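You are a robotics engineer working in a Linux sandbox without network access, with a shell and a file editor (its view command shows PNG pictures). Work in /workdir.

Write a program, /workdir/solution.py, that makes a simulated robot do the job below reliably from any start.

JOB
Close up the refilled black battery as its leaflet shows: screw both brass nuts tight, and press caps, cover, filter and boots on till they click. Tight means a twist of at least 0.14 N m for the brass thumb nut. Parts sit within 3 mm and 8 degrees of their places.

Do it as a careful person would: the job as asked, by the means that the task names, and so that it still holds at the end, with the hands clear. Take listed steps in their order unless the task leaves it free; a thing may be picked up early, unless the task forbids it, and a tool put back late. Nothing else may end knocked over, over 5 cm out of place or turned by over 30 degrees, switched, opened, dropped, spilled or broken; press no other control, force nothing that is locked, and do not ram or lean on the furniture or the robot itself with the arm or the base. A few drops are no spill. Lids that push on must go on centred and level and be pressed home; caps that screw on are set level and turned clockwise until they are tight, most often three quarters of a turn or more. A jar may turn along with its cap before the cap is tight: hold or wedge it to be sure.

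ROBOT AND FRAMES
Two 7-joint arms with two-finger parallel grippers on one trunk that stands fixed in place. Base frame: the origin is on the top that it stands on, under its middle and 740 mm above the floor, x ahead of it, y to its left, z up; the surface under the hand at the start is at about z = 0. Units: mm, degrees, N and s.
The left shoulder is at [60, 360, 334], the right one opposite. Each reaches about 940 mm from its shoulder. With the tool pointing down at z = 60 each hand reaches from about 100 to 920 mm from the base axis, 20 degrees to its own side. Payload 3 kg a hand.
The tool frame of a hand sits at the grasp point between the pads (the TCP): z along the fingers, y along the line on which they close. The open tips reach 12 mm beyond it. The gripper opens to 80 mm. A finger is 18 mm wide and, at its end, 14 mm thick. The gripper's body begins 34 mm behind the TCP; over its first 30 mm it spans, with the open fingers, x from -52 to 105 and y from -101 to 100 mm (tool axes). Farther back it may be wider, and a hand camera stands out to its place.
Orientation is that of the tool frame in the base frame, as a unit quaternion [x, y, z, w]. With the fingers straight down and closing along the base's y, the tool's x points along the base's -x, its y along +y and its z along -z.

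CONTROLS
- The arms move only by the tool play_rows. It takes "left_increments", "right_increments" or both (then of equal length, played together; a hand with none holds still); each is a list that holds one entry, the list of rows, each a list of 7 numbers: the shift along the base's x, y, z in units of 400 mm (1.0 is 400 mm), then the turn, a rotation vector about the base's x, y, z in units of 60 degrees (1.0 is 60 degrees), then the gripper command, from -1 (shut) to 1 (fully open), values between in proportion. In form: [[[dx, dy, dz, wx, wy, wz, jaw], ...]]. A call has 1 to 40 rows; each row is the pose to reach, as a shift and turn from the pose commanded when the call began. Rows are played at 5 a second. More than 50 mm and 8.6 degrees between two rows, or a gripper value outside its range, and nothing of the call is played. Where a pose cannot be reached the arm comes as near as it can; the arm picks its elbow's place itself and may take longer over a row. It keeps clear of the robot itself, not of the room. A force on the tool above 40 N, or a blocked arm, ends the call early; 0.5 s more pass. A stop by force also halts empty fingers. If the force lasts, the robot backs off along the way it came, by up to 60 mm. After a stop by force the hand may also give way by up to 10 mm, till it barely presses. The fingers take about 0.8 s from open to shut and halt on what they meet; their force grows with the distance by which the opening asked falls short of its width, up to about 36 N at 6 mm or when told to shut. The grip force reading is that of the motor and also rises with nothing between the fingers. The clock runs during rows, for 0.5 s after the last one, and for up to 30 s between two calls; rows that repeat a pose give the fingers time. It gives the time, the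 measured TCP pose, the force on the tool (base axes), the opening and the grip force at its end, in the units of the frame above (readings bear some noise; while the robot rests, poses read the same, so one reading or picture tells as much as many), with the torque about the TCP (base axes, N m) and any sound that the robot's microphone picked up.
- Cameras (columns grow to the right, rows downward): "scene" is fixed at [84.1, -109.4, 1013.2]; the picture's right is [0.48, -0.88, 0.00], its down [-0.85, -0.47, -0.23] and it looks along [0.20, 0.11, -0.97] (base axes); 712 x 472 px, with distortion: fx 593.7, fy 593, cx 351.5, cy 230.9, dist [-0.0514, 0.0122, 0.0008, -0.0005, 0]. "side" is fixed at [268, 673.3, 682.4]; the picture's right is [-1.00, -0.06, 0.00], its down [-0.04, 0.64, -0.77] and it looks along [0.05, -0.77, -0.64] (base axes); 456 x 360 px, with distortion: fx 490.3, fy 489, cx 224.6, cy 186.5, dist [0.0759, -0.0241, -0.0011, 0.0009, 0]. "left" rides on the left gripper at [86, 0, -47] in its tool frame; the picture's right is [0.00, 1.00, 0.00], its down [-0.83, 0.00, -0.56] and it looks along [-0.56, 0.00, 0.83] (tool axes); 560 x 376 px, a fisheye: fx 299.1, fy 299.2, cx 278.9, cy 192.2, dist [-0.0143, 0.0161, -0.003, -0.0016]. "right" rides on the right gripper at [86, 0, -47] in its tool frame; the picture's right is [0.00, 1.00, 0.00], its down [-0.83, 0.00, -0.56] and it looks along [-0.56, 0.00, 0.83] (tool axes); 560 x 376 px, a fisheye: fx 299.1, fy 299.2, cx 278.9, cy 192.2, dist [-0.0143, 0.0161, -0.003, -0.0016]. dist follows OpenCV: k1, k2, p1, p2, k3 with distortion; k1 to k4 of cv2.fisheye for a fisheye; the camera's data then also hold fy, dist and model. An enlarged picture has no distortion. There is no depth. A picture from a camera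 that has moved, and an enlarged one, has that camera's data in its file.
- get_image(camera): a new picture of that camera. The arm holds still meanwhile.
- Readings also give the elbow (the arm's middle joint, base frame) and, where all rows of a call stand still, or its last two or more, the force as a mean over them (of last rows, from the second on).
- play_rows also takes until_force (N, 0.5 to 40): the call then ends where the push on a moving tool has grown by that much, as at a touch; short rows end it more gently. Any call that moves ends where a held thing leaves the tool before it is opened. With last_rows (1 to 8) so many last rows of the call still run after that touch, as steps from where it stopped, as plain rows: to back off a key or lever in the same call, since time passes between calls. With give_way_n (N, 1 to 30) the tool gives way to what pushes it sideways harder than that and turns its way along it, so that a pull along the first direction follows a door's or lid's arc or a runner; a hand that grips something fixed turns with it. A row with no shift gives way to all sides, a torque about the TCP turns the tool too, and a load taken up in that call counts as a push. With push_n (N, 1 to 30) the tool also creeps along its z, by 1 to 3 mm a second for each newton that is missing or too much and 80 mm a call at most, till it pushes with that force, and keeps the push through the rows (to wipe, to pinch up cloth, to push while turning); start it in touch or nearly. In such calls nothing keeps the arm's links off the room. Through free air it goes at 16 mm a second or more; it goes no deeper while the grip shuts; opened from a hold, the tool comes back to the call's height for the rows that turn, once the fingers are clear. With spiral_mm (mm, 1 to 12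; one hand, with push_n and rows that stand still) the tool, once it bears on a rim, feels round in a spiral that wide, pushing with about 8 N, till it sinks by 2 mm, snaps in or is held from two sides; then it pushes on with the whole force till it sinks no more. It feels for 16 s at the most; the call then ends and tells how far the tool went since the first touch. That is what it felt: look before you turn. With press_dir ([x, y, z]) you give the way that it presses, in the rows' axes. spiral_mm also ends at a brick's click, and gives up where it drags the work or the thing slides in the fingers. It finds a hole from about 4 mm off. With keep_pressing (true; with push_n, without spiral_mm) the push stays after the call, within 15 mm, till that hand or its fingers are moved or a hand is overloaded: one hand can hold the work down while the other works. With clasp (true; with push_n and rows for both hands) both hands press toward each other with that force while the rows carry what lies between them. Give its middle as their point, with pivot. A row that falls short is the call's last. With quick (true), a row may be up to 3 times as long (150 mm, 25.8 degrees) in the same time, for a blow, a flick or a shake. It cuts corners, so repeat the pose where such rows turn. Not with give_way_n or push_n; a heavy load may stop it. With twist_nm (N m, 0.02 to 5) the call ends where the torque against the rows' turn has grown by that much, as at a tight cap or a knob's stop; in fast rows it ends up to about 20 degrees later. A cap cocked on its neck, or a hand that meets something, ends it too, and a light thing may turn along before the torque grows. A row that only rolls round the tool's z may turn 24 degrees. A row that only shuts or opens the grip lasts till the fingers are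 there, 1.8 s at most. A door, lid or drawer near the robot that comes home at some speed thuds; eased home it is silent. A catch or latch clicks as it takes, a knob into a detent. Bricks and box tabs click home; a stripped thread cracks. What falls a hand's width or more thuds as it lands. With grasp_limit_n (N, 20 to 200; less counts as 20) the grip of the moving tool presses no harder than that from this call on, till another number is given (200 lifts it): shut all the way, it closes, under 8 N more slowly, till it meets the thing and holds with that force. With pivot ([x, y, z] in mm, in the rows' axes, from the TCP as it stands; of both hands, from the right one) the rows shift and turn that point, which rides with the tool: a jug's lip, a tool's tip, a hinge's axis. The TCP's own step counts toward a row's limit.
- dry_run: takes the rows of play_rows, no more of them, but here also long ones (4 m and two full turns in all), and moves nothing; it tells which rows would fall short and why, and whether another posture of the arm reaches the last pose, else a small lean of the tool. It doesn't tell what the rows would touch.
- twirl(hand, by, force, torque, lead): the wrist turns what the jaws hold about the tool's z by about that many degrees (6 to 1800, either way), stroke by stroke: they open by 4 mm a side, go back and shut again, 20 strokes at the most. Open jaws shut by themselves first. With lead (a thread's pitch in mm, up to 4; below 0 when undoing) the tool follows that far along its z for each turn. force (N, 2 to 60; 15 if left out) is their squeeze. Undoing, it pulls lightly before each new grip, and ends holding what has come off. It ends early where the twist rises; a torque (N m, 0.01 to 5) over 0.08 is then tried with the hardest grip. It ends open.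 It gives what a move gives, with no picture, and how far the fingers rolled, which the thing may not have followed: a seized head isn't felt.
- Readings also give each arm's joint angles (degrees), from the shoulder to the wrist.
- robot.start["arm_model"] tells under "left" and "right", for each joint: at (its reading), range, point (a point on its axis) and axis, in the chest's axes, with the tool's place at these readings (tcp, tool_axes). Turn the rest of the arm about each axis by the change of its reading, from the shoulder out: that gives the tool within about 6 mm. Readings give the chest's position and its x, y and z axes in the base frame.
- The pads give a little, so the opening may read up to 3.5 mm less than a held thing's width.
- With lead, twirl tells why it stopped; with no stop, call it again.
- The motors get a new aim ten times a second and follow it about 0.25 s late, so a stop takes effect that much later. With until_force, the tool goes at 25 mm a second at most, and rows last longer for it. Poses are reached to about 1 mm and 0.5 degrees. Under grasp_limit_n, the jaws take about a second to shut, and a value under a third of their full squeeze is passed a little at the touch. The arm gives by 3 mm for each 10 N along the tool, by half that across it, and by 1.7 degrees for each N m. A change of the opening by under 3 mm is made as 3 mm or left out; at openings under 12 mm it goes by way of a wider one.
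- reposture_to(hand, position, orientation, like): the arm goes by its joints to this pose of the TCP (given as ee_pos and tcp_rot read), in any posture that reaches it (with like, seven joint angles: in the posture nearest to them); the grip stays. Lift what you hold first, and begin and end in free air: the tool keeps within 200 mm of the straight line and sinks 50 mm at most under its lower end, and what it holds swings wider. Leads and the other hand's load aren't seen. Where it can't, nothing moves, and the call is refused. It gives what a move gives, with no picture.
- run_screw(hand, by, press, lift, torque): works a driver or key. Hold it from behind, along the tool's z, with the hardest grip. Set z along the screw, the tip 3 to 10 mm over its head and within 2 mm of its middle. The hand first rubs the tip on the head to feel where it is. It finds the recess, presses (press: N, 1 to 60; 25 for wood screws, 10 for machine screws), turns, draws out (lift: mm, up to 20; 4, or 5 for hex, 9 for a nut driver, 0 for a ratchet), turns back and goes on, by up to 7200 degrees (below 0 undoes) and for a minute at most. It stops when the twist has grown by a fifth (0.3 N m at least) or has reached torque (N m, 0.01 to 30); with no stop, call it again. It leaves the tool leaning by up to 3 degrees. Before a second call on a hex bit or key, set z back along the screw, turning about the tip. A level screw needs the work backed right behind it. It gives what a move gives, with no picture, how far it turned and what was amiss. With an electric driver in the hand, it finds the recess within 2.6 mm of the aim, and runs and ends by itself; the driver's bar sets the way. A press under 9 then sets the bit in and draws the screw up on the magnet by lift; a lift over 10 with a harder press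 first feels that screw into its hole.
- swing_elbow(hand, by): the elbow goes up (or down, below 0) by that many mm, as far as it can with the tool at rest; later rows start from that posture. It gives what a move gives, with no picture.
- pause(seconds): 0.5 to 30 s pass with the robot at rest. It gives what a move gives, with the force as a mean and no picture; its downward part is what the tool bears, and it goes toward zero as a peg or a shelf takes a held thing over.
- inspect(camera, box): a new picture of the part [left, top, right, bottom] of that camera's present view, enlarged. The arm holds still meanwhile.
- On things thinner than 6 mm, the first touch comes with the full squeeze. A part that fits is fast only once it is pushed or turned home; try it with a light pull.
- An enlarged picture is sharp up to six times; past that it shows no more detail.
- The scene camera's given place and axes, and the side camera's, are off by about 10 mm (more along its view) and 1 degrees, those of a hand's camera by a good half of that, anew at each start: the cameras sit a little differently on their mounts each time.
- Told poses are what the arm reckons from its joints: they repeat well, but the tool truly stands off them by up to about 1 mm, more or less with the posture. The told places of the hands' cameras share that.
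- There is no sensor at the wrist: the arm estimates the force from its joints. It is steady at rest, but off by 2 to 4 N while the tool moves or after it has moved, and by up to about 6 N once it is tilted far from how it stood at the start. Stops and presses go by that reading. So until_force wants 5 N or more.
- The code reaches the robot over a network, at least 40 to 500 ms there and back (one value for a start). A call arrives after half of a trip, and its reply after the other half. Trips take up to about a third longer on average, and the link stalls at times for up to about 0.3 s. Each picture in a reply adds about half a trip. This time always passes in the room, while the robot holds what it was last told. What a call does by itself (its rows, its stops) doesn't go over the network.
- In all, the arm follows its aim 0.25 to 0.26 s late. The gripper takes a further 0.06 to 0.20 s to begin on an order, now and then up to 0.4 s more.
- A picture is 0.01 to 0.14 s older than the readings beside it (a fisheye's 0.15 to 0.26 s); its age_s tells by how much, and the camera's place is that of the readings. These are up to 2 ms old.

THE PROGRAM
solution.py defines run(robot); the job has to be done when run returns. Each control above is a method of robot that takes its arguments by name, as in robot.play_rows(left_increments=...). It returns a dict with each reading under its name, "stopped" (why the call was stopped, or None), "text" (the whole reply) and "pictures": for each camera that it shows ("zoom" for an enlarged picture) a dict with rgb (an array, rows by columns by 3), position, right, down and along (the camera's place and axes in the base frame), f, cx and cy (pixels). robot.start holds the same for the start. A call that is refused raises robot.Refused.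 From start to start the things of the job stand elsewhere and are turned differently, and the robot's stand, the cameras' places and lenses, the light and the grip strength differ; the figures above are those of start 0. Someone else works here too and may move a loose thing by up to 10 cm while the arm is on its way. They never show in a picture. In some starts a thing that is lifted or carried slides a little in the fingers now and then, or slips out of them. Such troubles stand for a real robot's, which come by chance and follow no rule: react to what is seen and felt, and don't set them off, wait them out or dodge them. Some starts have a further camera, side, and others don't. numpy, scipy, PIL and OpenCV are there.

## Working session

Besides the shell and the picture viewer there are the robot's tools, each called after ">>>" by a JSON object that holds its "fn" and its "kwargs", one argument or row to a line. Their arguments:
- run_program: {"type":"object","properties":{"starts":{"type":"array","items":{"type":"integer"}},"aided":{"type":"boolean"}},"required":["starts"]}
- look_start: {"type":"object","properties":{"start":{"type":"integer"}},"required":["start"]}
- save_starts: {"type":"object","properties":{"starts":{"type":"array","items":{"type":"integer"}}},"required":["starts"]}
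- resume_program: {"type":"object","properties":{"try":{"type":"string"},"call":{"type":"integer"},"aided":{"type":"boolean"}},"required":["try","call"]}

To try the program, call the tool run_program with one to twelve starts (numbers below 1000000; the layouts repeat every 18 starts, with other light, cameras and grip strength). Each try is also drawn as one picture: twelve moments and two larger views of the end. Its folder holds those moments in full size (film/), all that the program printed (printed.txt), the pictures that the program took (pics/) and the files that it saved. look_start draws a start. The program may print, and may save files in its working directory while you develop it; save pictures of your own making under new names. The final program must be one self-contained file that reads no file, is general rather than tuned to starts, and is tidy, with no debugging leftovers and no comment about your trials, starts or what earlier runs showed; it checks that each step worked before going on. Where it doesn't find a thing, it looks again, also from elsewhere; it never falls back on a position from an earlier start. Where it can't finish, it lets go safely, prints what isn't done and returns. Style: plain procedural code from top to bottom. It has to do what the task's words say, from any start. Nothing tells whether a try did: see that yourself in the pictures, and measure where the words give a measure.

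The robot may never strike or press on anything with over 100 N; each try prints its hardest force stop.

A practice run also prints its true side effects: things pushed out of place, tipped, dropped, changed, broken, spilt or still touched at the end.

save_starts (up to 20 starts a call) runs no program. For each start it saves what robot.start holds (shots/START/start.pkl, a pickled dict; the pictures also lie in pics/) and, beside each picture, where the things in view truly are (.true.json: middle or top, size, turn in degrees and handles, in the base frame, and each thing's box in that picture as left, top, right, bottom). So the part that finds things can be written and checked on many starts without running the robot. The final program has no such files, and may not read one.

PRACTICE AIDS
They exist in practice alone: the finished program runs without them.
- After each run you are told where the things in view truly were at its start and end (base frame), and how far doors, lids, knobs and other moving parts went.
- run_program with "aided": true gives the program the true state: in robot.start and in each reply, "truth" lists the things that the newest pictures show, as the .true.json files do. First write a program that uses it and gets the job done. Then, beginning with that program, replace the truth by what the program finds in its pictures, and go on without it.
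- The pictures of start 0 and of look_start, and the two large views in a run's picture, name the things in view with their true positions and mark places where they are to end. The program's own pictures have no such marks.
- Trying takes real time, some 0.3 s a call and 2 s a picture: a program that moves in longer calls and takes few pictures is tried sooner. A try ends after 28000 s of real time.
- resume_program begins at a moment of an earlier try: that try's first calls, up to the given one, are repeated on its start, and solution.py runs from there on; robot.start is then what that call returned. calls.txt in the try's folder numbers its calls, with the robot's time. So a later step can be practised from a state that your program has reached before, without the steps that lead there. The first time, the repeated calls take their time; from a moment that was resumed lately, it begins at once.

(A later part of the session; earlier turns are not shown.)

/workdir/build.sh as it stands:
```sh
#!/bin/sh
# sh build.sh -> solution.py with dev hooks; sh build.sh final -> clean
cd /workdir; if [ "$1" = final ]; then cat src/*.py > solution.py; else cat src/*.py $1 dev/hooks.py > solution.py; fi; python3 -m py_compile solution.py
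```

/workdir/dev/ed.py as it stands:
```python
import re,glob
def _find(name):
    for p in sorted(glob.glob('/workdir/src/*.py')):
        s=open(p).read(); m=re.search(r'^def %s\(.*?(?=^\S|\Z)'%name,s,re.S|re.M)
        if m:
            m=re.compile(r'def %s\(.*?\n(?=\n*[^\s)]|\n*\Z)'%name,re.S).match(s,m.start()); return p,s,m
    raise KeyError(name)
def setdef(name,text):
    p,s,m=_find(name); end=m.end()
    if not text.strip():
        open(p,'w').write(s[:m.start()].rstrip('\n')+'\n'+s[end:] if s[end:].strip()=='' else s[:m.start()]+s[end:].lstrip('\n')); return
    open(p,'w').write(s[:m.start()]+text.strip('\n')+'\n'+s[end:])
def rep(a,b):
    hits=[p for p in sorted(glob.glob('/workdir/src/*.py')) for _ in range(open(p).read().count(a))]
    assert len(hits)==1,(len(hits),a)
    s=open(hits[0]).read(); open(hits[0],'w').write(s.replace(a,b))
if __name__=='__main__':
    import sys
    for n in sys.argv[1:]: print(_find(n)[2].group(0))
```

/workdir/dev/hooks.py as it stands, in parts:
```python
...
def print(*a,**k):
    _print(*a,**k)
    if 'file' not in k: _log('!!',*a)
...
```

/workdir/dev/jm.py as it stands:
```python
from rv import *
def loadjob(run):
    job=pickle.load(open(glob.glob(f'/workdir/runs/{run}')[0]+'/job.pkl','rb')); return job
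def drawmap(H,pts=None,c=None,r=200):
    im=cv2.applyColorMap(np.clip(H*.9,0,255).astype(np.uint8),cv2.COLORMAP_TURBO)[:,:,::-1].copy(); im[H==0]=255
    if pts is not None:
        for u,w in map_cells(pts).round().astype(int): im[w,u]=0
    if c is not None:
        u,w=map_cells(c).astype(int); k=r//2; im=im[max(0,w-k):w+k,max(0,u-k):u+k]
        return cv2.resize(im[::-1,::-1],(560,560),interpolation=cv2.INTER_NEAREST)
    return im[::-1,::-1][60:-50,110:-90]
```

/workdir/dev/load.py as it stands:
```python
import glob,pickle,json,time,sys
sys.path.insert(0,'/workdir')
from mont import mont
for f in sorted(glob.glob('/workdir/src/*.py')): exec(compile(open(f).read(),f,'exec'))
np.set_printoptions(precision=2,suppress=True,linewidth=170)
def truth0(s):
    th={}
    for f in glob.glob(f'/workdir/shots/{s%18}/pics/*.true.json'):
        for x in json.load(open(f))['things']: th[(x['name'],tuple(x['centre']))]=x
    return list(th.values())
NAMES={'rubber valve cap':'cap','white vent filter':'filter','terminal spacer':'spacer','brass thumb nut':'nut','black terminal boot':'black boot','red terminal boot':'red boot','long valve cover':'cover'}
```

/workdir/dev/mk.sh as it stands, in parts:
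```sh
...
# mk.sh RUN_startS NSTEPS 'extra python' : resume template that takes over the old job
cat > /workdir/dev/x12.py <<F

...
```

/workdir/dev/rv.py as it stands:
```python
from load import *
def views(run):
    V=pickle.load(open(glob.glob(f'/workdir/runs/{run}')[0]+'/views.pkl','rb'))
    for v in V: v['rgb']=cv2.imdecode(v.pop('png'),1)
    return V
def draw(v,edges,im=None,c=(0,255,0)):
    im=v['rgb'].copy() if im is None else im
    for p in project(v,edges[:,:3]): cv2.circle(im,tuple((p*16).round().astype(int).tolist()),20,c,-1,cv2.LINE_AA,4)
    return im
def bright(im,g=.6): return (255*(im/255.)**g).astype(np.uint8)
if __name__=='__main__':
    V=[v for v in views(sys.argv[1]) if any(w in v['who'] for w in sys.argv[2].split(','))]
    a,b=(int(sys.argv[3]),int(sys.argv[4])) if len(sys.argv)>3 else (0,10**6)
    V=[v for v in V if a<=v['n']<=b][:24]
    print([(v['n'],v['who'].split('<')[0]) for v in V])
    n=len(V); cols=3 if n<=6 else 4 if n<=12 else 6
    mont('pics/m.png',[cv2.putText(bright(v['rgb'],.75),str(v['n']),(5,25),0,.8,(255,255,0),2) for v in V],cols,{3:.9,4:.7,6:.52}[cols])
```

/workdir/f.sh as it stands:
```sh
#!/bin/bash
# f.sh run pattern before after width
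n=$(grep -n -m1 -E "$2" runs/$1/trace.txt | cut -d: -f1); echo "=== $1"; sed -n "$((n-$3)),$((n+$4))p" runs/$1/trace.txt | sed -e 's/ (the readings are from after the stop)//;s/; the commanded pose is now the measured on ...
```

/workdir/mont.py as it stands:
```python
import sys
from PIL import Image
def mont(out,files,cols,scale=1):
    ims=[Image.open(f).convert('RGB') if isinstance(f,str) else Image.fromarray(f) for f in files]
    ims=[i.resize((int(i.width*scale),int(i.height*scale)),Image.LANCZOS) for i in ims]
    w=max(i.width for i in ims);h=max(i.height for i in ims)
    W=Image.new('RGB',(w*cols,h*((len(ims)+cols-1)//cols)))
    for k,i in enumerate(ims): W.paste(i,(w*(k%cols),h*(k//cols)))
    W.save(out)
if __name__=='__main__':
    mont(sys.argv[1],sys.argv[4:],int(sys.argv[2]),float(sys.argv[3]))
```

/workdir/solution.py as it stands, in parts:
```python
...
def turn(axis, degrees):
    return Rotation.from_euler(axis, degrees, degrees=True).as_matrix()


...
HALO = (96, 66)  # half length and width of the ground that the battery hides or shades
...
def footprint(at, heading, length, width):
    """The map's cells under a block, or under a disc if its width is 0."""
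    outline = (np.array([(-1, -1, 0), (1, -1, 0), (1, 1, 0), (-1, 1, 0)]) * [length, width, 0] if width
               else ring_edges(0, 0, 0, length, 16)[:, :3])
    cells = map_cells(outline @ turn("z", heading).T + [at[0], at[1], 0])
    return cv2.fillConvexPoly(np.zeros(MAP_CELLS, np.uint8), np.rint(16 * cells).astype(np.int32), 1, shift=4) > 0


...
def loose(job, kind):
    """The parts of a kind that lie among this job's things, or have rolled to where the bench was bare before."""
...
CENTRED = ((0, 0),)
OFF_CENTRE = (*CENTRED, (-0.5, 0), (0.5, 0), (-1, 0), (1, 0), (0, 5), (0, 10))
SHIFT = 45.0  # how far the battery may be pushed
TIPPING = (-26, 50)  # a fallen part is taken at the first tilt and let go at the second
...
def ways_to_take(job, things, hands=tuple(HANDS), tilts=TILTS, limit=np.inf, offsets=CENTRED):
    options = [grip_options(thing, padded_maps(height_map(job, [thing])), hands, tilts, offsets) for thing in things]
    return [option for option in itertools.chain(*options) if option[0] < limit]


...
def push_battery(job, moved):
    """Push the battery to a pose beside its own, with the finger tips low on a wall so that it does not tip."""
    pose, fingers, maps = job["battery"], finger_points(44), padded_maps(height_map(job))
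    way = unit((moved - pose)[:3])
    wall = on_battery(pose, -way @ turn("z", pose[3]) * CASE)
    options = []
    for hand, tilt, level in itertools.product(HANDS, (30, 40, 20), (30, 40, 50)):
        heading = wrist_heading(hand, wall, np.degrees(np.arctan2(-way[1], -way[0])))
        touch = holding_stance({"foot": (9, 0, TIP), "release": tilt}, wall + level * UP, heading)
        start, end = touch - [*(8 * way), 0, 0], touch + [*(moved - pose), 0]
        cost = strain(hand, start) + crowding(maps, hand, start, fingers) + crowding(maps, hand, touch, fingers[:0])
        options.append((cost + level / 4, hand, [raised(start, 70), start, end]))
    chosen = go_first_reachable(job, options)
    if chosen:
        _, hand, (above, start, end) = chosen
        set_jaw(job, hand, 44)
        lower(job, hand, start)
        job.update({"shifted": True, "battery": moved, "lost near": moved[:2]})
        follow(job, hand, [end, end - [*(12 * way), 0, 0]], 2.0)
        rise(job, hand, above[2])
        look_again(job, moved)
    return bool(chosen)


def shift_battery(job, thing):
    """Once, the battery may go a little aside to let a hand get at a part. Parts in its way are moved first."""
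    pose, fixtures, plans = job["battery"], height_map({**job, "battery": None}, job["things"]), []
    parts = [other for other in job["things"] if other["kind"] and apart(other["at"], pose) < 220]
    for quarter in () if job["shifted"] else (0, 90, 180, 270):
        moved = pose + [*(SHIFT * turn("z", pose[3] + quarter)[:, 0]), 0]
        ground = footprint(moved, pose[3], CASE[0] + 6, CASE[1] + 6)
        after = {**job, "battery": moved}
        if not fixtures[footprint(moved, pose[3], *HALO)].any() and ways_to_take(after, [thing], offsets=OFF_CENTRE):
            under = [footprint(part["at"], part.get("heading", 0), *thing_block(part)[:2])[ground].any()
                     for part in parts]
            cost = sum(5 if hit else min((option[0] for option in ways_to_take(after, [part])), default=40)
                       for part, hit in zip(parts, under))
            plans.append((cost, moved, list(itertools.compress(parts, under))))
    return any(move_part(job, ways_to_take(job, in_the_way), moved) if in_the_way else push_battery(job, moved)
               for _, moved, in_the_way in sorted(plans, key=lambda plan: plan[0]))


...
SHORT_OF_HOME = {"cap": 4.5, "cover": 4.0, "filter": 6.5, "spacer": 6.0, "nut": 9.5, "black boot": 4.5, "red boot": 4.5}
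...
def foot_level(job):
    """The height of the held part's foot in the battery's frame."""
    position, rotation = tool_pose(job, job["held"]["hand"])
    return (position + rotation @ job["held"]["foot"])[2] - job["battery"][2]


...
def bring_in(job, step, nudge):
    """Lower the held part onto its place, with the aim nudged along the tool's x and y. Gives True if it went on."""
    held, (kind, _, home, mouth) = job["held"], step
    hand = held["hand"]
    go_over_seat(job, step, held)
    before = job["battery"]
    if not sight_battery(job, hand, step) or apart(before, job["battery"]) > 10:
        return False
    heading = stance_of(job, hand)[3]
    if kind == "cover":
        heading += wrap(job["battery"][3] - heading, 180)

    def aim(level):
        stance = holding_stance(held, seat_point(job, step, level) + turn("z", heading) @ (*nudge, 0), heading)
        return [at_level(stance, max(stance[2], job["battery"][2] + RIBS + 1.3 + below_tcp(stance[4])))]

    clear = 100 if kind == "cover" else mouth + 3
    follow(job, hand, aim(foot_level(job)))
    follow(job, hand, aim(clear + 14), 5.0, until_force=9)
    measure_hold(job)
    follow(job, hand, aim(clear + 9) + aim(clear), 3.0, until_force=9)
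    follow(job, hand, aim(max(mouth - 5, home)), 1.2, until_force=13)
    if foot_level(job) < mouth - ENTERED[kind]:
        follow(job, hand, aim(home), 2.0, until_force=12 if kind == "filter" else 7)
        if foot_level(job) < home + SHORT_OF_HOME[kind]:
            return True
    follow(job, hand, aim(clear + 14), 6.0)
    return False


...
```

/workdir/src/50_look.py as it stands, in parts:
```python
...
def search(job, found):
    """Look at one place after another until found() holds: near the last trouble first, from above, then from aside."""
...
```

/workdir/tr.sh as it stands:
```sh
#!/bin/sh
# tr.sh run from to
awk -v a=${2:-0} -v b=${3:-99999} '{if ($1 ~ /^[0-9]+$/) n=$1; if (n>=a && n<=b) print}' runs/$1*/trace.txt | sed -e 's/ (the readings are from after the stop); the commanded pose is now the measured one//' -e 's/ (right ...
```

```bash
cd /workdir && ./tr.sh 049_start144 189 290 150 | grep -v "battery \[" | awk '!/press_on_top/ || NR%4==0' | head -70; python3 dev/rv.py 049_start144 measure_hold,seen_above,sight_battery 169 300
```

```text
194 289.3 press_on_top  r [324.4,3.0,127.6] F [0.1,0.1,-0.8] Tz 0.1 w 0.0 23.4  
198 297.6 press<press_on_top  r [325.8,6.0,109.6] F [1.4,0.8,2.7] Tz 0.09 w 0.0 23.0  row 16: TOUCH
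204 303.5 press_on_top  r [325.7,3.8,109.8] F [1.2,-0.3,2.5] Tz 0.09 w 0.0 23.0  row 8: TOUCH
210 312.2 press_on_top  r [326.0,4.0,127.4] F [0.5,0.3,0.0] Tz 0.08 w 0.0 23.3  
214 322.1 press<press_on_top  r [326.5,2.0,99.3] F [-0.2,-7.1,15.9] Tz 0.13 w 0.0 23.1  
220 328.1 press_on_top  r [324.5,5.4,108.9] F [0.7,0.2,1.4] Tz -0.01 w 0.0 22.8  
226 337.4 press_on_top  r [325.4,7.6,127.4] F [-0.1,-0.2,-0.8] Tz 0.0 w 0.0 23.3  
230 347.0 press<press_on_top  r [325.4,4.7,105.6] F [-0.1,-1.4,4.1] Tz 0.14 w 0.0 22.9  row 19: TOUCH
236 353.1 press_on_top  r [325.7,2.9,108.8] F [1.1,0.2,1.0] Tz 0.2 w 0.0 22.8  
242 364.0 press_on_top  r [327.1,0.6,128.2] F [0.4,0.5,0.1] Tz 0.11 w 0.0 22.9  
246 375.7 press<press_on_top  r [327.2,3.4,99.4] F [0.8,-10.6,23.3] Tz 0.1 w 0.0 22.0  
!! cap: the cap has not clicked
250 378.6 recover  r [325.0,5.8,170.2] F [0.6,-0.2,-0.2] Tz 0.17 w 0.0 23.2  
252 382.6 travel<look_down  r [200.9,146.9,332.8] F [-0.6,0.2,1.2] Tz 0.2 w 0.0 23.6  
  chose (0.5,'right',[201.0,148.0,333.0,46.0,34.0],[28,23,49,95,0,99,32])
253 384.3 look_down<look_again  r [201.2,147.4,333.4] F [-0.8,1.8,0.6] Tz 0.2 w 80.0 0.1  
259 396.7 travel<go_over_seat  r [325.3,3.6,155.9] F [0.4,-0.6,0.9] Tz 0.13 w 80.0 0.0  
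  chose (1.5,'right',[325.0,3.0,96.0,96.0,0.0],[9,2,44,147,-3,32,-40])
261 398.8   r [325.3,3.6,155.9] F [0.4,-0.6,1.0] Tz 0.12 w 22.8 0.0  
   seen_above_home [ 0.1  0.  -8.5] 0.43
263 402.9 seen_above_home  r [325.4,4.7,168.1] F [0.8,1.0,-0.6] Tz 0.11 w 22.8 0.0  
   seen_above_home [-1.  -0.5 -8.9] 0.29
266 407.4 seen_above_home  r [325.5,4.8,180.6] F [0.2,0.5,-0.9] Tz 0.04 w 22.8 0.1  
   seen_above_home [ 1.1 -0.3 -9.1] 0.3
!! cap: the cap is not on its place
270 412.0 travel<look_down  r [361.4,27.9,333.2] F [-0.3,-0.5,-0.1] Tz 0.05 w 22.8 0.0  
  chose (0.4,'right',[361.0,27.0,333.0,32.0,34.0],[7,15,46,102,1,99,22])
271 413.7 look_down<look_again  r [361.5,27.7,333.1] F [0.7,-0.8,-0.6] Tz 0.01 w 80.0 0.0  
274 419.3 travel<fetch  r [202.9,107.8,84.5] F [0.9,0.1,-0.1] Tz 0.12 w 80.0 0.0  
  chose (1.7,'right',[203.0,107.0,15.0,12.0,0.0],[35,22,34,138,-28,27,81])
275 421.0 pick_up<fetch  r [202.9,107.8,84.5] F [0.8,0.2,-0.1] Tz 0.13 w 22.8 0.0  
  sight cap [203.5 105.5] 0.82
277 424.9 lower<pick_up  r [203.8,105.4,23.5] F [1.0,-0.2,0.3] Tz 0.12 w 22.8 0.1  
278 426.5 lower<pick_up  r [203.2,105.8,15.2] F [0.5,-0.9,2.2] Tz 0.2 w 22.8 0.0  
  sight cap [203.8 105.6] 0.89
280 428.0 close_jaw<pick_up  r [203.3,105.8,15.2] F [0.4,-0.9,2.2] Tz 0.2 w 12.4 2.7  
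281 429.6 pick_up<fetch  r [203.6,105.7,54.4] F [-0.2,-0.4,0.0] Tz 0.01 w 12.4 2.4  
283 433.8 travel<go_over_seat  r [247.8,69.2,160.1] F [0.1,-0.6,-0.3] Tz 0.08 w 12.4 2.5  
284 438.4 travel<go_over_seat  r [308.5,18.3,138.5] F [0.3,0.1,-0.2] Tz 0.02 w 12.4 2.7  
285 440.7 travel<go_over_seat  r [325.0,3.7,157.3] F [0.2,0.0,-0.5] Tz 0.01 w 12.4 2.6  
  chose (10.2,'right',[325.0,4.0,97.0,276.0,0.0],[-35,42,86,142,-57,52,-183])
287 442.3 bring_in<set_on  r [325.0,3.7,157.2] F [0.2,0.1,-0.5] Tz 0.01 w 12.4 2.3  
288 444.9 bring_in<set_on  r [324.6,3.9,119.1] F [1.8,-0.3,1.5] Tz 0.0 w 12.4 2.3  
   measure_hold<bring_in [-0.   0.  -0.3] 0.84
   measure_hold<bring_in [-0.   0.  -0.3] 0.84
   measure_hold<bring_in [-0.   0.1 -0.3] 0.84
290 447.1 bring_in<set_on  r [324.5,5.1,106.5] F [0.1,-0.6,1.9] Tz 0.04 w 12.4 3.0  row 6: TOUCH
[(169, 'sight_battery'), (172, 'measure_hold'), (260, 'sight_battery'), (262, 'seen_above_home'), (264, 'seen_above_home'), (265, 'seen_above_home'), (267, 'seen_above_home'), (268, 'seen_above_home'), (286, 'sight_battery'), (289, 'measure_hold'), (295, 'sight_battery'), (298, 'measure_hold')]
```

View /workdir/pics/m.png

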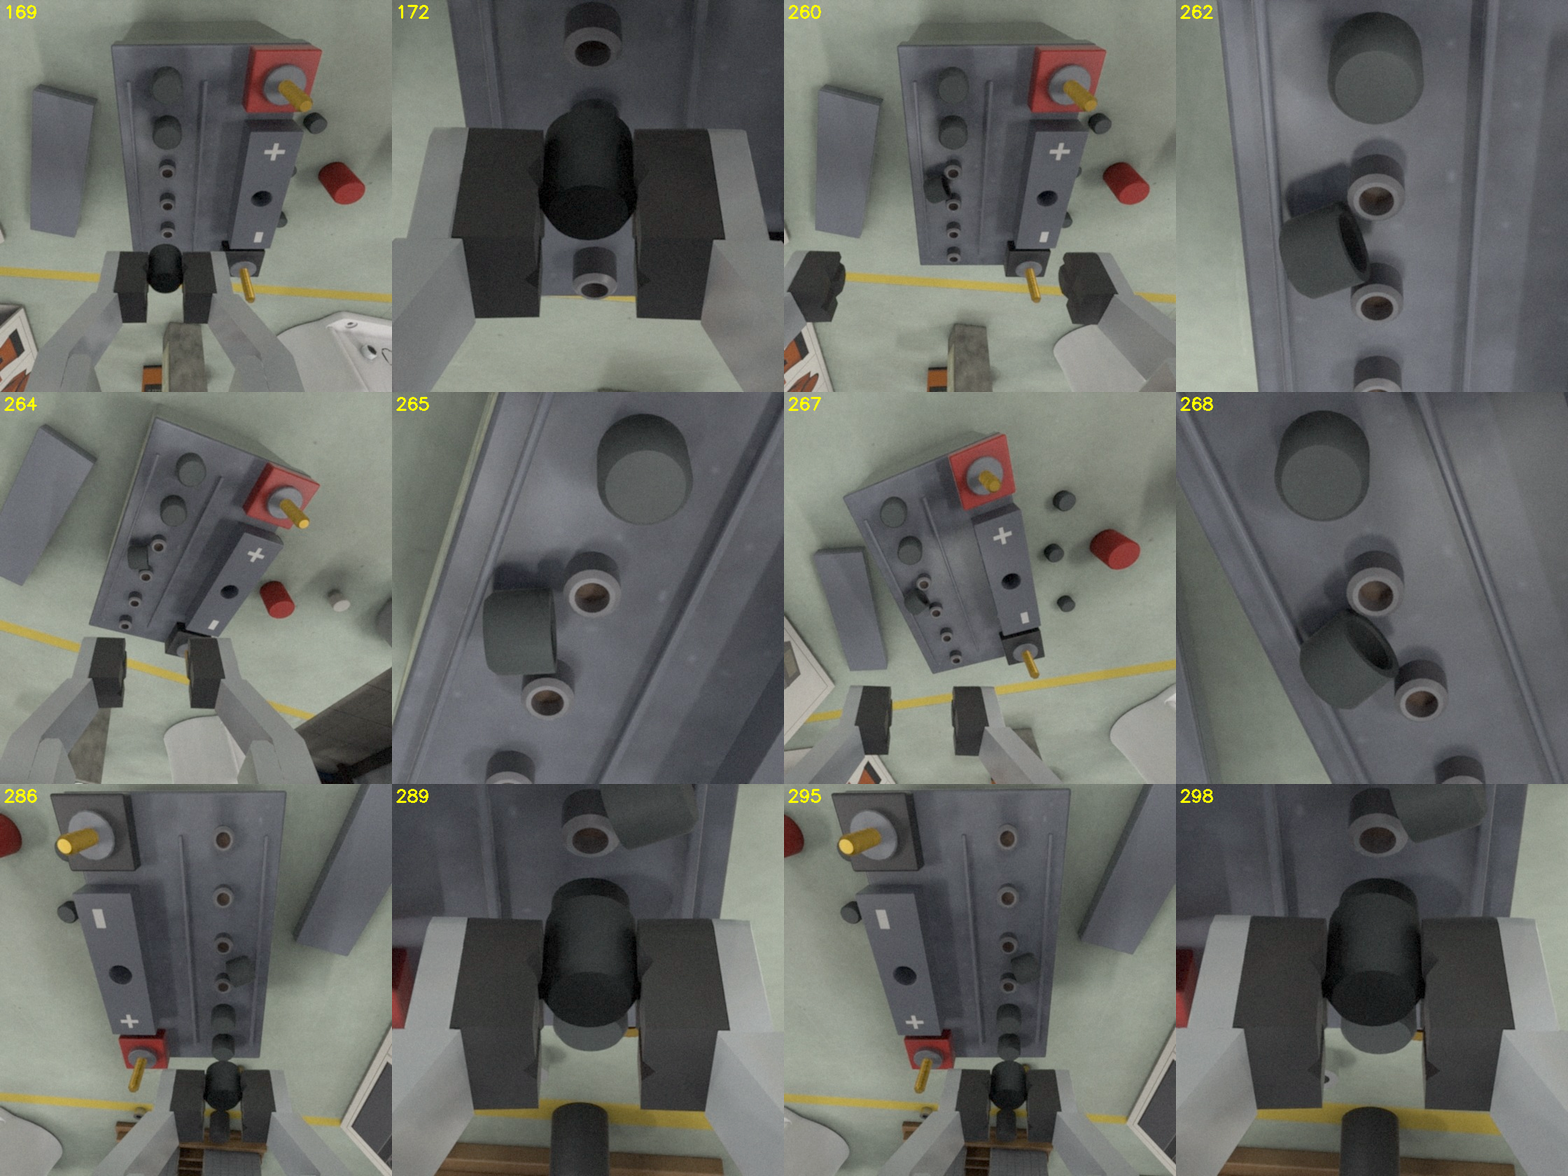

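```bash
cd /workdir && grep -c "not on its place" runs/0[2-4]*/printed.txt | grep -v ":0"; cat > dev/u8.py <<'E'
import re,glob,sys,numpy as np
R=[]
for f in sorted(glob.glob('/workdir/runs/0[3-9]*/trace.txt')):
    L=open(f).read().split('\n'); bz=0; blk=[]
    for l in L:
        blk.append(l)
        if l.startswith('== STEP'):
            if l.startswith('== STEP '+sys.argv[1]):
                for i,m in enumerate(blk):
                    b=re.match(r'\s+battery \[(.*?)\]',m)
                    if b: bz=float(b[1].split()[2])
                    if ' let_go<set_on' in m:
                        def p(s):
                            g=re.search(r'\[(.*?)\] F \[(.*?)\].* w ([\d.]+) ([\d.]+)',s); return [*map(float,g[1].split(',')),*map(float,g[2].split(',')),float(g[3]),float(g[4])]
                        pre=p(blk[i-1]); post=[s for s in blk[i+1:i+8] if 'press_on_top' in s]
                        if len(post)>=5: R.append((f.split('/')[-2],pre[2]-bz,np.hypot(pre[3],pre[4]),pre[5],pre[6],pre[7],p(post[3])[2]-bz,'snap' in post[4]))
            blk=[]
A=np.array([r[1:] for r in R],float); print(len(A)); np.set_printoptions(precision=1,suppress=True)
print(np.percentile(A,[0,1,5,25,50,75,95,99,100],axis=0))
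for r in sorted(R,key=lambda r:-r[6])[:10]: print(r[0],np.array(r[1:]))
print([ (r[0],round(r[6],1)) for r in R if not r[7]])
E
python3 dev/u8.py cap
```

```text
runs/049_start144/printed.txt:1
426
[[ 95.7   0.   -2.4  11.9   2.9 103.4   0. ]
 [ 96.6   0.1  -1.9  12.9   4.7 104.    0. ]
 [ 96.7   0.3  -1.   13.8   5.4 104.2   1. ]
 [ 97.    0.7  -0.2  13.9   6.4 104.5   1. ]
 [ 97.2   1.2   0.5  14.    7.2 104.6   1. ]
 [ 97.4   1.8   1.3  14.    8.5 104.8   1. ]
 [ 98.    2.8   2.7  14.1  11.  106.5   1. ]
 [ 99.2   3.5   4.3  14.2  12.6 107.2   1. ]
 [ 99.7   4.2   7.   14.3  12.9 109.7   1. ]]
042_start131 [ 97.8   1.3   5.   12.6   3.7 109.7   0. ]
049_start144 [ 97.8   2.3   5.8  12.    3.5 109.3   0. ]
031_start67 [ 98.1   0.6   0.2  14.    7.5 107.4   1. ]
031_start67 [ 97.9   2.4   3.4  14.    6.8 107.3   1. ]
031_start80 [ 98.9   1.1   2.9  13.9   9.2 107.2   1. ]
031_start80 [ 99.1   3.    0.5  13.9   6.6 107.2   0. ]
035_start116 [ 99.2   0.9   2.3  13.8  12.6 107.2   1. ]
035_start80 [ 99.7   2.5   1.3  14.1   7.1 107.1   1. ]
031_start67 [ 98.1   3.2   2.3  14.    6.4 107.1   1. ]
031_start67 [ 98.3   3.    4.4  14.    7.  107.1   1. ]
[('030_start62', 107.1), ('030_start62', 106.6), ('031_start80', 107.2), ('035_start116', 106.7), ('035_start76', 104.8), ('042_start131', 109.7), ('049_start144', 109.3)]
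```

```bash
cd /workdir && cat >> dev/u8.py <<'E'
print()
for r in sorted(R,key=lambda r:r[4])[:16]: print(r[0],np.array(r[1:]))
E
python3 dev/u8.py cap | tail -16; ./f.sh 049_start144 'let_go' 7 0 140;  n=$(grep -n "press_on_top" runs/042_start131/trace.txt | grep -E ", 1(09|10)\.[0-9]\] F" | head -1 | cut -d: -f1); sed -n "$((n-12)),$((n+12))p" runs/042_start131/trace.txt | cut -c1-150
```

```text
049_start139 [ 96.5   1.1   2.6  11.9   4.3 104.4   1. ]
049_start144 [ 97.8   2.3   5.8  12.    3.5 109.3   0. ]
049_start149 [ 96.8   2.6   4.9  12.    5.5 104.7   1. ]
042_start138 [ 97.3   1.8   3.9  12.5   2.9 104.3   1. ]
042_start131 [ 97.8   1.3   5.   12.6   3.7 109.7   0. ]
031_start69 [ 96.6   0.6   0.5  13.7   5.2 104.6   1. ]
031_start69 [ 97.    1.9   0.1  13.7   5.7 104.5   1. ]
031_start73 [ 97.2   1.5   0.4  13.7   7.2 104.6   1. ]
037_start106 [ 97.1   2.6   2.9  13.7   8.5 104.6   1. ]
037_start106 [ 97.1   1.3   0.3  13.7   9.5 104.5   1. ]
037_start111 [ 96.9   0.7  -0.7  13.7  10.1 104.6   1. ]
037_start122 [ 97.3   0.9  -0.5  13.7   8.2 104.8   1. ]
037_start126 [ 97.5   0.6   0.4  13.7  12.5 104.8   1. ]
042_start128 [ 97.3   1.6   0.5  13.7   7.7 104.8   1. ]
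042_start130 [ 98.1   1.7   1.3  13.7  12.8 104.1   1. ]
049_start149 [ 97.    0.9   0.4  13.7   6.7 104.8   1. ]
=== 049_start144
89 128.7 bring_in  r [329.7,-43.3,118.5] F [0.1,-0.6,2.7] w 14.0 10.3  
   measure_hold<bring_in [-0.   0.  -0.8] 0.95
   measure_hold<bring_in [-0.   0.  -0.7] 0.98
   measure_hold<bring_in [-0.   0.  -0.8] 0.98
91 131.0 bring_in  r [330.0,-42.8,103.4] F [0.4,0.9,1.5] w 14.0 9.4  
92 133.2 bring_in  r [329.9,-42.7,97.2] F [0.9,-0.1,0.9] w 14.0 9.8  
93 134.5 bring_in  r [329.9,-42.8,97.2] F [0.9,-0.7,0.8] w 14.0 9.6  
94 135.7 let_go  r [329.9,-42.9,97.1] F [0.2,-1.1,1.5] w 22.8 0.0  
  battery [ 344.36 -104.2    -0.19   -0.62] 0.87 198
206 302.1 bring_in<set_on  l [379.7, -123.1, 156.8] F [0.3, -0.3, 0.4] Tz -0.08 w 12.5 3.3  
207 304.6 bring_in<set_on  l [380.0, -123.3, 118.7] F [0.3, 0.0, 1.0] Tz 0.07 w 12.5 2.5  
   measure_hold<bring_in [ 0.  -0.1  0.1] 0.93
   measure_hold<bring_in [ 0.  -0.1  0.1] 0.93
   measure_hold<bring_in [ 0.  -0.1  0.1] 0.91
209 306.8 bring_in<set_on  l [379.5, -123.8, 105.0] F [0.0, 0.8, -0.6] Tz 0.15 w 12.5 2.4  
210 309.1 bring_in<set_on  l [380.2, -123.8, 98.7] F [-0.8, -0.6, 3.5] Tz 0.16 w 12.5 2.7  
211 310.3 bring_in<set_on  l [379.6, -123.9, 97.6] F [-0.3, -1.3, 5.0] Tz 0.13 w 12.6 3.7  
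212 311.9 let_go<set_on  l [379.5, -123.8, 97.7] F [0.2, -1.3, 0.2] Tz 0.15 w 22.6 0.1  
214 313.1 press_on_top  l [379.3, -123.2, 125.8] F [-0.3, -1.3, -0.8] Tz -0.08 w 22.6 0.1  
215 314.4 press_on_top  l [379.3, -123.2, 125.8] F [-0.4, -1.3, -0.6] Tz -0.08 w 0.0 22.7  
216 316.6 press_on_top  l [379.8, -123.5, 109.4] F [-0.8, 0.8, 2.5] Tz 0.07 w 0.0 23.6  
217 318.7 press_on_top  l [379.6, -123.1, 109.5] F [0.0, 0.2, 1.3] Tz -0.03 w 0.0 23.3  stopped in row 8 (left hand): TOUCH
218 323.4 press<press_on_top  l [380.6, -124.3, 109.3] F [-0.4, -1.9, 3.9] Tz 0.04 w 0.0 22.3  stopped in row 21 (left hand): TOUCH
220 324.7 press_on_top  l [380.2, -123.9, 126.3] F [-0.1, -1.0, -1.0] Tz -0.1 w 0.0 22.3  
222 325.9 press_on_top  l [380.1, -124.1, 127.8] F [0.5, -0.9, 0.2] Tz -0.07 w 0.0 22.7  
223 326.9 press_on_top  l [380.0, -124.1, 127.8] F [0.6, -0.9, 0.3] Tz -0.07 w 0.0 23.3  
224 329.0 press_on_top  l [378.0, -123.3, 109.5] F [-0.5, -0.5, 3.7] Tz 0.01 w 0.0 22.8  
225 331.2 press_on_top  l [378.0, -123.2, 109.6] F [0.2, -0.9, 2.2] Tz 0.01 w 0.0 22.6  stopped in row 8 (left hand): TOUCH
226 335.8 press<press_on_top  l [378.6, -124.0, 109.2] F [0.6, -0.6, 4.1] Tz -0.01 w 0.0 22.4  stopped in row 20 (left hand): TOUCH
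228 337.0 press_on_top  l [377.4, -123.6, 126.4] F [0.8, 0.4, 0.8] Tz -0.02 w 0.0 22.7  
230 338.2 press_on_top  l [378.2, -122.9, 128.6] F [-0.3, -0.6, 0.8] Tz -0.02 w 0.0 22.0  
231 339.2 press_on_top  l [378.2, -122.9, 128.5] F [-0.3, -0.6, 0.8] Tz -0.02 w 0.0 22.4  
232 341.4 press_on_top  l [381.3, -123.5, 109.3] F [-0.3, -0.6, 3.2] Tz -0.03 w 0.0 22.8  
```

```bash
cd /workdir && cat > dev/u9.py <<'E'
import re,glob,sys,numpy as np
for f in sorted(glob.glob('/workdir/runs/%s*/trace.txt'%sys.argv[1])):
    L=open(f).read().split('\n'); out=[]
    for l in L:
        if l.startswith('== STEP cover'): break
        if 'close_jaw' in l:
            g=re.search(r' ([lr]) \[(.*?)\] F \[(.*?)\].* w ([\d.]+) ([\d.]+)',l)
            if float(g[4])<17: out.append('%s%s:%s/%s'%(g[1],g[2].split(', ')[2],g[4],g[5]))
    print(f.split('/')[-2][9:],' '.join(out))
E
python3 dev/u9.py 049; python3 dev/u9.py 042
```

```text
139 l15.0:11.9/4.2 l15.2:12.8/2.9 l14.3:12.8/2.6 l14.6:12.8/2.9 r14.9:11.9/4.2 r16.7:12.8/2.4 r14.6:11.6/4.9
140 r14.6:11.9/5.6 r14.3:12.8/3.8 r15.0:12.8/3.9 r14.6:12.8/3.7 r14.9:12.8/3.2 r14.8:12.8/3.5
141 r15.0:12.5/3.0 r14.4:12.7/2.6 r14.4:12.6/2.4 r14.5:12.6/3.4 r14.6:12.6/2.5 l14.7:11.6/5.5 r14.8:12.7/2.8
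142 l14.8:12.9/2.3 l14.8:12.9/2.6 l14.2:12.9/2.8 r14.9:12.2/4.4 r14.1:12.9/2.6 r14.3:12.9/2.6
143 l14.7:12.4/4.5 l14.2:12.8/2.7 r14.2:13.0/2.2 r14.1:12.4/4.1 l15.0:12.8/2.3 r15.1:13.0/1.8 r15.1:12.4/3.5 r14.7:12.8/2.7 l16.2:12.8/2.8 l14.8:12.4/3.7
144 r15.0:12.8/2.2 r14.9:14.4/0.1 r14.1:12.8/2.9 r14.7:12.8/1.5 r14.6:11.2/5.9 r14.5:12.8/1.9 r14.4:12.0/3.1 r15.2:12.4/2.7 r16.4:12.8/2.4 r14.8:12.8/2.3 r16.7:12.0/3.5 r14.6:12.0/3.9
145 r14.4:12.8/2.3 r14.8:12.6/2.7 l14.1:12.6/2.3 l16.6:12.6/2.0 l16.5:14.4/0.0 l14.1:11.8/3.6 l15.9:12.6/2.2 l15.7:14.4/0.0 l15.0:12.6/1.6 l14.9:12.0/4.3 l17.1:12.6/2.2 l17.1:11.8/3.9 l15.0:12.0/3.8
146 l14.2:12.8/2.5 l14.7:13.0/2.3 l14.7:12.8/2.2 l14.7:11.9/4.9 l14.7:12.8/2.3 l14.8:12.8/2.5 l17.2:12.8/2.0 l17.1:11.7/4.3 l14.9:11.9/3.7
147 l14.8:12.9/2.4 l14.6:12.9/3.2 l14.8:12.9/2.9 l14.4:12.9/3.1 r14.9:12.0/4.3 l16.8:12.9/2.5 l14.3:12.3/4.2
148 r14.8:12.2/4.3 r13.9:12.7/2.6 r14.4:12.7/3.0 r14.8:12.7/2.9 r14.9:12.7/2.9 l14.8:12.7/2.7
149 r14.9:11.8/4.5 r14.0:12.6/2.5 l15.1:12.9/2.7 l14.6:12.9/3.2 l14.8:12.6/2.5 r14.7:12.6/2.2 r14.7:14.6/0.1 r15.1:12.0/4.6
150 r14.8:12.7/2.1 r14.8:14.6/0.0 r14.1:12.7/2.2 r14.1:11.9/0.1 r14.3:12.7/2.4 r14.5:12.7/2.5 r14.4:12.7/2.4 r16.7:12.7/2.5 r15.6:13.0/2.3
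127 r14.7:13.2/2.6 r15.1:12.9/2.6 l14.5:13.0/2.2 l14.5:12.3/4.3 l17.3:12.9/2.3 l14.6:13.0/2.0 l14.6:12.3/4.1 l14.5:13.3/2.6 l15.0:12.9/2.5 l16.9:12.9/2.4 l14.5:12.3/4.4
128 l14.7:12.6/2.6 l14.3:12.6/3.1 l14.6:12.6/2.3 l14.8:11.5/5.7 l14.2:12.6/2.5 l14.7:12.6/2.7 l17.0:12.6/3.0 l14.7:13.0/2.2 l14.8:11.2/6.4 l14.8:11.5/4.3
129 l14.6:11.9/4.1 l14.8:12.6/3.1 l14.5:12.6/2.5 l14.6:12.9/2.5 r15.0:12.9/1.9 r14.9:11.5/0.0 l16.3:12.6/2.8 l14.3:12.9/2.6
130 r15.0:11.8/5.0 r14.6:12.7/2.3 r13.9:12.6/2.2 r13.9:11.0/5.7 r14.4:12.6/2.6 r15.0:12.7/2.7 r14.5:12.6/2.2 r14.5:11.6/0.0 l14.3:11.9/4.3
131 r14.5:12.0/3.9 r14.4:12.6/2.0 r14.3:9.9/0.6 l14.7:13.0/2.2 l14.6:12.2/3.6 l15.2:12.8/2.6 l15.0:12.6/2.0 l15.0:8.5/21.0 r14.3:12.8/1.9 r14.3:8.6/20.6
132 r14.6:9.1/19.5 r14.7:13.0/2.6 r14.0:13.0/2.6 r14.4:13.0/2.5 r14.7:13.0/3.0 r16.8:13.0/3.0 r14.9:12.0/4.8
133 r14.7:12.6/2.9 r14.5:12.9/3.6 r14.4:12.9/3.1 r15.0:12.9/3.3 r14.5:12.9/2.5 r16.5:12.9/2.4 r15.1:11.7/5.9
134 r17.0:12.8/2.8 r14.9:12.8/3.1 r14.4:12.8/3.1 r17.0:12.8/2.5 r14.5:12.8/3.0 l18.7:13.0/2.3 r16.9:12.1/0.0 r16.8:11.0/0.0 r16.3:13.0/2.0 r16.3:11.9/5.0 r16.4:13.0/2.3 l16.8:11.9/4.2 r16.8:12.8/3.2
135 r14.4:13.0/2.5 r14.8:12.8/2.1 r14.8:12.0/4.4 r14.8:13.0/2.9 r14.8:12.8/2.6 r14.6:13.0/2.6 r16.6:13.0/2.6 r14.6:12.8/2.5
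136 r15.1:12.9/2.5 r14.7:12.9/3.1 r14.9:12.9/2.9 r14.7:12.9/3.6 r15.1:12.9/3.1 r15.6:12.9/3.9 r14.4:12.9/3.3
137 r14.9:12.9/2.9 r14.6:12.9/2.5 r14.3:12.9/3.2 l14.4:12.9/2.7 l14.3:12.9/3.1 r17.1:12.9/2.7 r14.5:12.9/3.0
138 r15.0:11.6/4.8 r14.3:12.5/2.7 r14.5:12.5/2.7 r14.9:12.5/2.1 r14.8:12.5/2.6 r16.7:12.5/2.4 r14.5:12.9/2.6 l16.4:12.5/2.0 l16.4:10.9/7.8 l13.9:13.2/3.3 l16.1:12.5/2.3 l14.4:12.9/2.1 l14.4:10.9/6.4 l14.6:12.5/2.6
```

```bash
cd /workdir && cat > dev/u10.py <<'E'
import re,glob,sys,numpy as np
for f in sorted(glob.glob('/workdir/runs/%s*/trace.txt'%sys.argv[1])):
    L=open(f).read().split('\n'); out=None
    for l in L:
        if l.startswith('== STEP cover'): break
        g=re.search(r' ([lr]) \[(.*?)\] F \[(.*?)\].* w ([\d.]+) ([\d.]+)',l)
        if 'close_jaw' in l: out=[]
        if out is not None and g:
            if float(g[4])>17:
                if len(out)>3: print(f.split('/')[-2][9:],' '.join(out))
                out=None
            else: out.append('%d:%s/%.0f%s'%(float(g[2].split(', ')[2]),g[4],float(g[5]),'L' if 'left the tool' in l else ''))
E
python3 dev/u10.py 049_start139; python3 dev/u10.py 049_start144 | cut -c1-200;  python3 dev/u10.py 049_start149; python3 dev/u10.py 042_start131; python3 dev/u10.py 042_start138
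```

```text
139 15:11.9/4 54:11.9/5 149:11.9/5 157:11.9/4 157:11.9/4 118:11.9/4 104:11.9/5 98:11.9/5 96:11.9/4
139 15:12.8/3 54:12.8/2 138:12.8/3 156:12.8/2 156:12.8/2 118:12.8/2 105:13.9/11 96:13.9/10 96:13.9/11
139 14:12.8/3 54:12.8/2 139:12.8/2 155:12.8/2 155:12.8/2 117:12.8/3 103:13.9/7 97:13.9/7 97:13.9/7
139 14:12.8/3 54:12.8/2 138:12.8/2 156:12.8/3 155:12.8/3 155:12.8/3 118:12.8/2 104:13.9/8 97:13.9/11 97:13.9/10
139 14:11.9/4L 54:11.9/4 84:11.9/4 156:11.9/4 156:11.9/4 119:11.9/4 105:13.9/10 97:13.9/10 97:13.9/10
139 16:12.8/2 56:12.8/3 51:12.8/3 51:12.8/2 24:12.8/2 16:12.8/3
139 14:11.6/5 54:11.6/5 82:11.6/5 159:11.6/5 155:11.6/5 155:11.6/5 118:11.6/5 105:13.9/12 97:13.9/12 97:13.9/12
144 14:14.4/0L 14:12.4/3 54:12.4/3 149:12.4/3 156:12.4/3 156:12.4/3 119:12.4/3 104:12.4/3 99:13.6/6 118:14.0/10 156:14.0/10 156:14.0/9 118:14.0/10 103:14.0/9 97:14.0/10 97:14.0/10
144 14:12.8/3 54:12.8/2 155:12.8/3 155:12.8/2 118:12.8/2 103:12.8/2 96:14.0/6 97:14.0/6
144 14:11.2/6L 54:11.2/0 54:11.2/0 169:11.2/0 271:11.2/0 332:11.2/0
144 14:12.0/3 54:12.0/4 139:12.0/4 155:12.0/3 155:12.0/4 119:12.0/4 104:12.0/3 99:12.0/3 98:12.0/4
144 15:12.4/3 54:12.4/2 160:12.4/2 138:12.4/3 157:12.4/3 157:12.4/2 119:12.4/2 106:12.4/3 106:12.4/2 118:12.4/2 156:12.4/2 156:12.4/3 118:12.4/2 105:12.4/2 106:12.4/2 118:12.4/2 155:12.4/3 155:12.4/2 
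144 16:12.8/2 55:12.8/3 51:12.8/2 51:12.8/2 51:12.8/2 51:12.8/2 23:12.8/2 16:12.8/2
144 14:12.8/2 54:12.8/2 95:12.8/2 96:12.8/2 159:12.8/2 155:12.8/2 155:12.8/2 119:12.8/2 105:12.8/2 101:12.8/2 113:12.8/2 136:12.8/2 156:12.8/2 156:12.8/2 119:12.8/2 104:12.8/2 99:12.8/2 115:12.8/2 135
144 16:12.0/4 56:12.0/4 124:12.0/4 88:12.0/3 89:12.0/4 51:12.0/3 51:12.0/3 24:12.0/4 16:12.0/4
144 14:12.0/4 54:12.0/4 96:12.0/4 96:12.0/5 106:12.0/4 159:12.0/4 155:12.0/4 154:12.0/4 118:12.0/4 104:12.0/4 98:12.0/4 95:14.0/5
149 14:11.8/4 54:11.8/4 107:11.8/4 156:11.8/4 156:11.8/5 118:11.8/5 104:11.8/5 98:12.0/6 96:12.0/6
149 14:12.6/2 54:12.6/2 159:12.9/3 155:12.9/3 155:12.9/3 117:12.9/3 103:12.9/3 96:13.7/6 96:13.7/7
149 15:12.9/3 54:12.9/3 141:12.9/3 156:12.9/2 156:12.9/2 119:12.9/3 105:12.9/2 97:14.0/8 97:14.0/7
149 14:12.9/3 54:12.9/3 138:12.9/3 156:12.9/3 156:12.9/2 118:12.9/3 104:12.9/2 97:13.7/7 97:14.0/7
149 14:12.6/2 54:12.6/3 156:12.6/2 156:12.6/2 118:12.6/3 104:12.6/3 96:14.0/7 96:14.0/7
149 14:14.6/0L 14:10.9/2 55:11.2/0 55:11.2/0 169:11.2/0 265:11.2/0 332:11.2/0
149 15:12.0/5 54:12.0/4 117:12.0/4 156:12.0/5 156:12.0/4 119:12.0/5 105:14.0/10 97:14.0/10 97:14.0/10
131 14:12.0/4 54:12.0/4 156:12.0/4 156:12.0/4 119:12.0/4 104:12.0/4 97:14.1/6 97:14.1/5
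131 14:9.9/1L 54:12.3/3 159:12.3/3 156:12.3/3 155:12.3/2 118:12.3/3 104:12.3/3 97:13.8/7 97:13.8/7
131 14:12.2/4 54:12.2/4 141:12.2/3 156:12.2/4 156:12.2/4 119:12.2/4 105:12.2/3 97:13.8/8 97:13.9/8
131 15:12.8/3 54:12.8/3 139:12.8/2 156:12.8/2 156:12.8/2 119:12.8/3 105:12.8/3 97:14.1/7 97:14.1/6
131 15:8.5/21L 55:12.5/3 156:12.5/3 156:12.5/3 118:12.5/2 105:12.5/2 98:12.5/3 97:12.6/4
131 14:8.6/21 54:12.5/3 78:12.5/3 155:12.5/3 155:12.5/3 118:12.5/3 104:13.9/8 97:13.9/8 97:13.9/7
138 15:11.6/5 54:11.6/4 159:11.6/5 154:11.6/5 154:11.6/4 118:11.6/5 105:11.6/5 97:13.9/6 97:13.9/6
138 14:12.5/3 54:12.5/2 155:12.5/2 155:12.5/2 117:12.5/2 104:13.9/8 97:13.9/8 97:13.9/8
138 14:12.5/3 54:12.5/3 59:12.5/3 155:12.5/2 155:12.5/2 118:12.5/3 104:12.5/2 97:13.9/7 97:13.9/7
138 14:12.5/3 54:12.5/3 135:12.5/3 156:12.5/3 156:12.5/2 119:12.5/3 105:12.5/3 97:12.5/3 97:12.5/3
138 16:12.5/2 56:12.5/2 51:12.5/2 24:12.5/2 17:12.5/2
138 14:12.9/3 54:12.9/2 102:12.9/2 157:12.9/1 157:12.9/3 119:12.9/2 104:12.9/2 97:13.9/6 97:14.2/6
138 13:13.2/3 53:13.5/3 61:11.9/1L 48:11.9/0 48:11.9/0 169:11.9/0 265:11.9/0 333:11.9/0
138 16:12.5/2 55:12.5/2 49:12.5/2 50:12.5/2 23:12.5/2 15:12.5/2
138 14:10.9/6L 53:10.9/0 53:10.9/0 170:10.9/0 332:10.9/0
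138 14:12.5/3 54:12.5/2 124:12.5/2 156:12.5/3 155:12.5/2 119:12.5/2 104:13.9/7 97:13.9/7 97:13.9/7
```

```bash
cd /workdir && python3 - <<'E'
import sys; sys.path.insert(0,'/workdir/dev')
from ed import *
rep('''        if foot_level(job) < home + SHORT_OF_HOME[kind]:
            return True
''','''        squashed = kind == "cap" and job["now"][hand + "_grip_width"] < 13.5  # the neck makes it round again
        if foot_level(job) < home + SHORT_OF_HOME[kind] and not squashed:
            return True
''')
rep('''OFF_CENTRE = (*CENTRED, (-0.5, 0), (0.5, 0), (-1, 0), (1, 0), (0, 5), (0, 10))
SHIFT = 45.0  #''','''OFF_CENTRE = (*CENTRED, (-0.25, 0), (0.25, 0), (-0.5, 0), (0.5, 0), (-1, 0), (1, 0), (0, 5), (0, 10))
SHIFT = 42.0  #''')
rep('''touch - [*(8 * way), 0, 0], touch + [*(moved - pose), 0]''','''touch - [*(8 * way), 0, 0], touch + [*((SHIFT + 4) * way), 0, 0]  # the tips are rounded''')
rep('''        if not fixtures[footprint(moved, pose[3], *HALO)].any() and ways_to_take(after, [thing], offsets=OFF_CENTRE):
''','''        ways = ways_to_take(after, [thing], offsets=OFF_CENTRE)
        if ways and not fixtures[footprint(moved, pose[3], *HALO)].any():
''')
rep('''plans.append((cost, moved,''','''plans.append((cost + 100 / len(ways), moved,''')
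E
sh build.sh; awk 'length>120' solution.py | head -3 | cut -c1-60; cd dev;  cat > v6.py <<'E'
from jm import *
job=loadjob('049_start139')
V=views('049_start139')
v=[v for v in V if v['n']>=379][0]
job['things']=v['things']; job['fixed']=None; job['battery']=v['battery']; job['shifted']=False
t=loose(job,'filter')[0]
import load
load.move_part=lambda j,o,m: print('move',m,{x[3]['kind'] for x in o})
load.push_battery=lambda j,m: print('push',m)
t0=time.time(); shift_battery(job,t); print(time.time()-t0)
pose=job['battery']
for q in (0,90,180,270):
    moved = pose + [*(SHIFT * turn("z", pose[3] + q)[:, 0]), 0]
    print(q,moved,len(ways_to_take({**job,'battery':moved},[t],offsets=OFF_CENTRE)))
E
python3 v6.py
```

```text
        if f.f_code.co_name not in('command','play','stand',
            ex=' | '.join(l[:200] for l in r['text'].split('
            ex=ex.replace('the force on the tool changed by 
move [294.77 -80.29  -0.9    8.39] {'black boot'}
move [ 259.35 -127.97   -0.9     8.39] {'spacer'}
22.392303943634033
0 [ 342.45 -115.72   -0.9     8.39] 0
90 [294.77 -80.29  -0.9    8.39] 103
180 [ 259.35 -127.97   -0.9     8.39] 7
270 [ 307.03 -163.39   -0.9     8.39] 0
```

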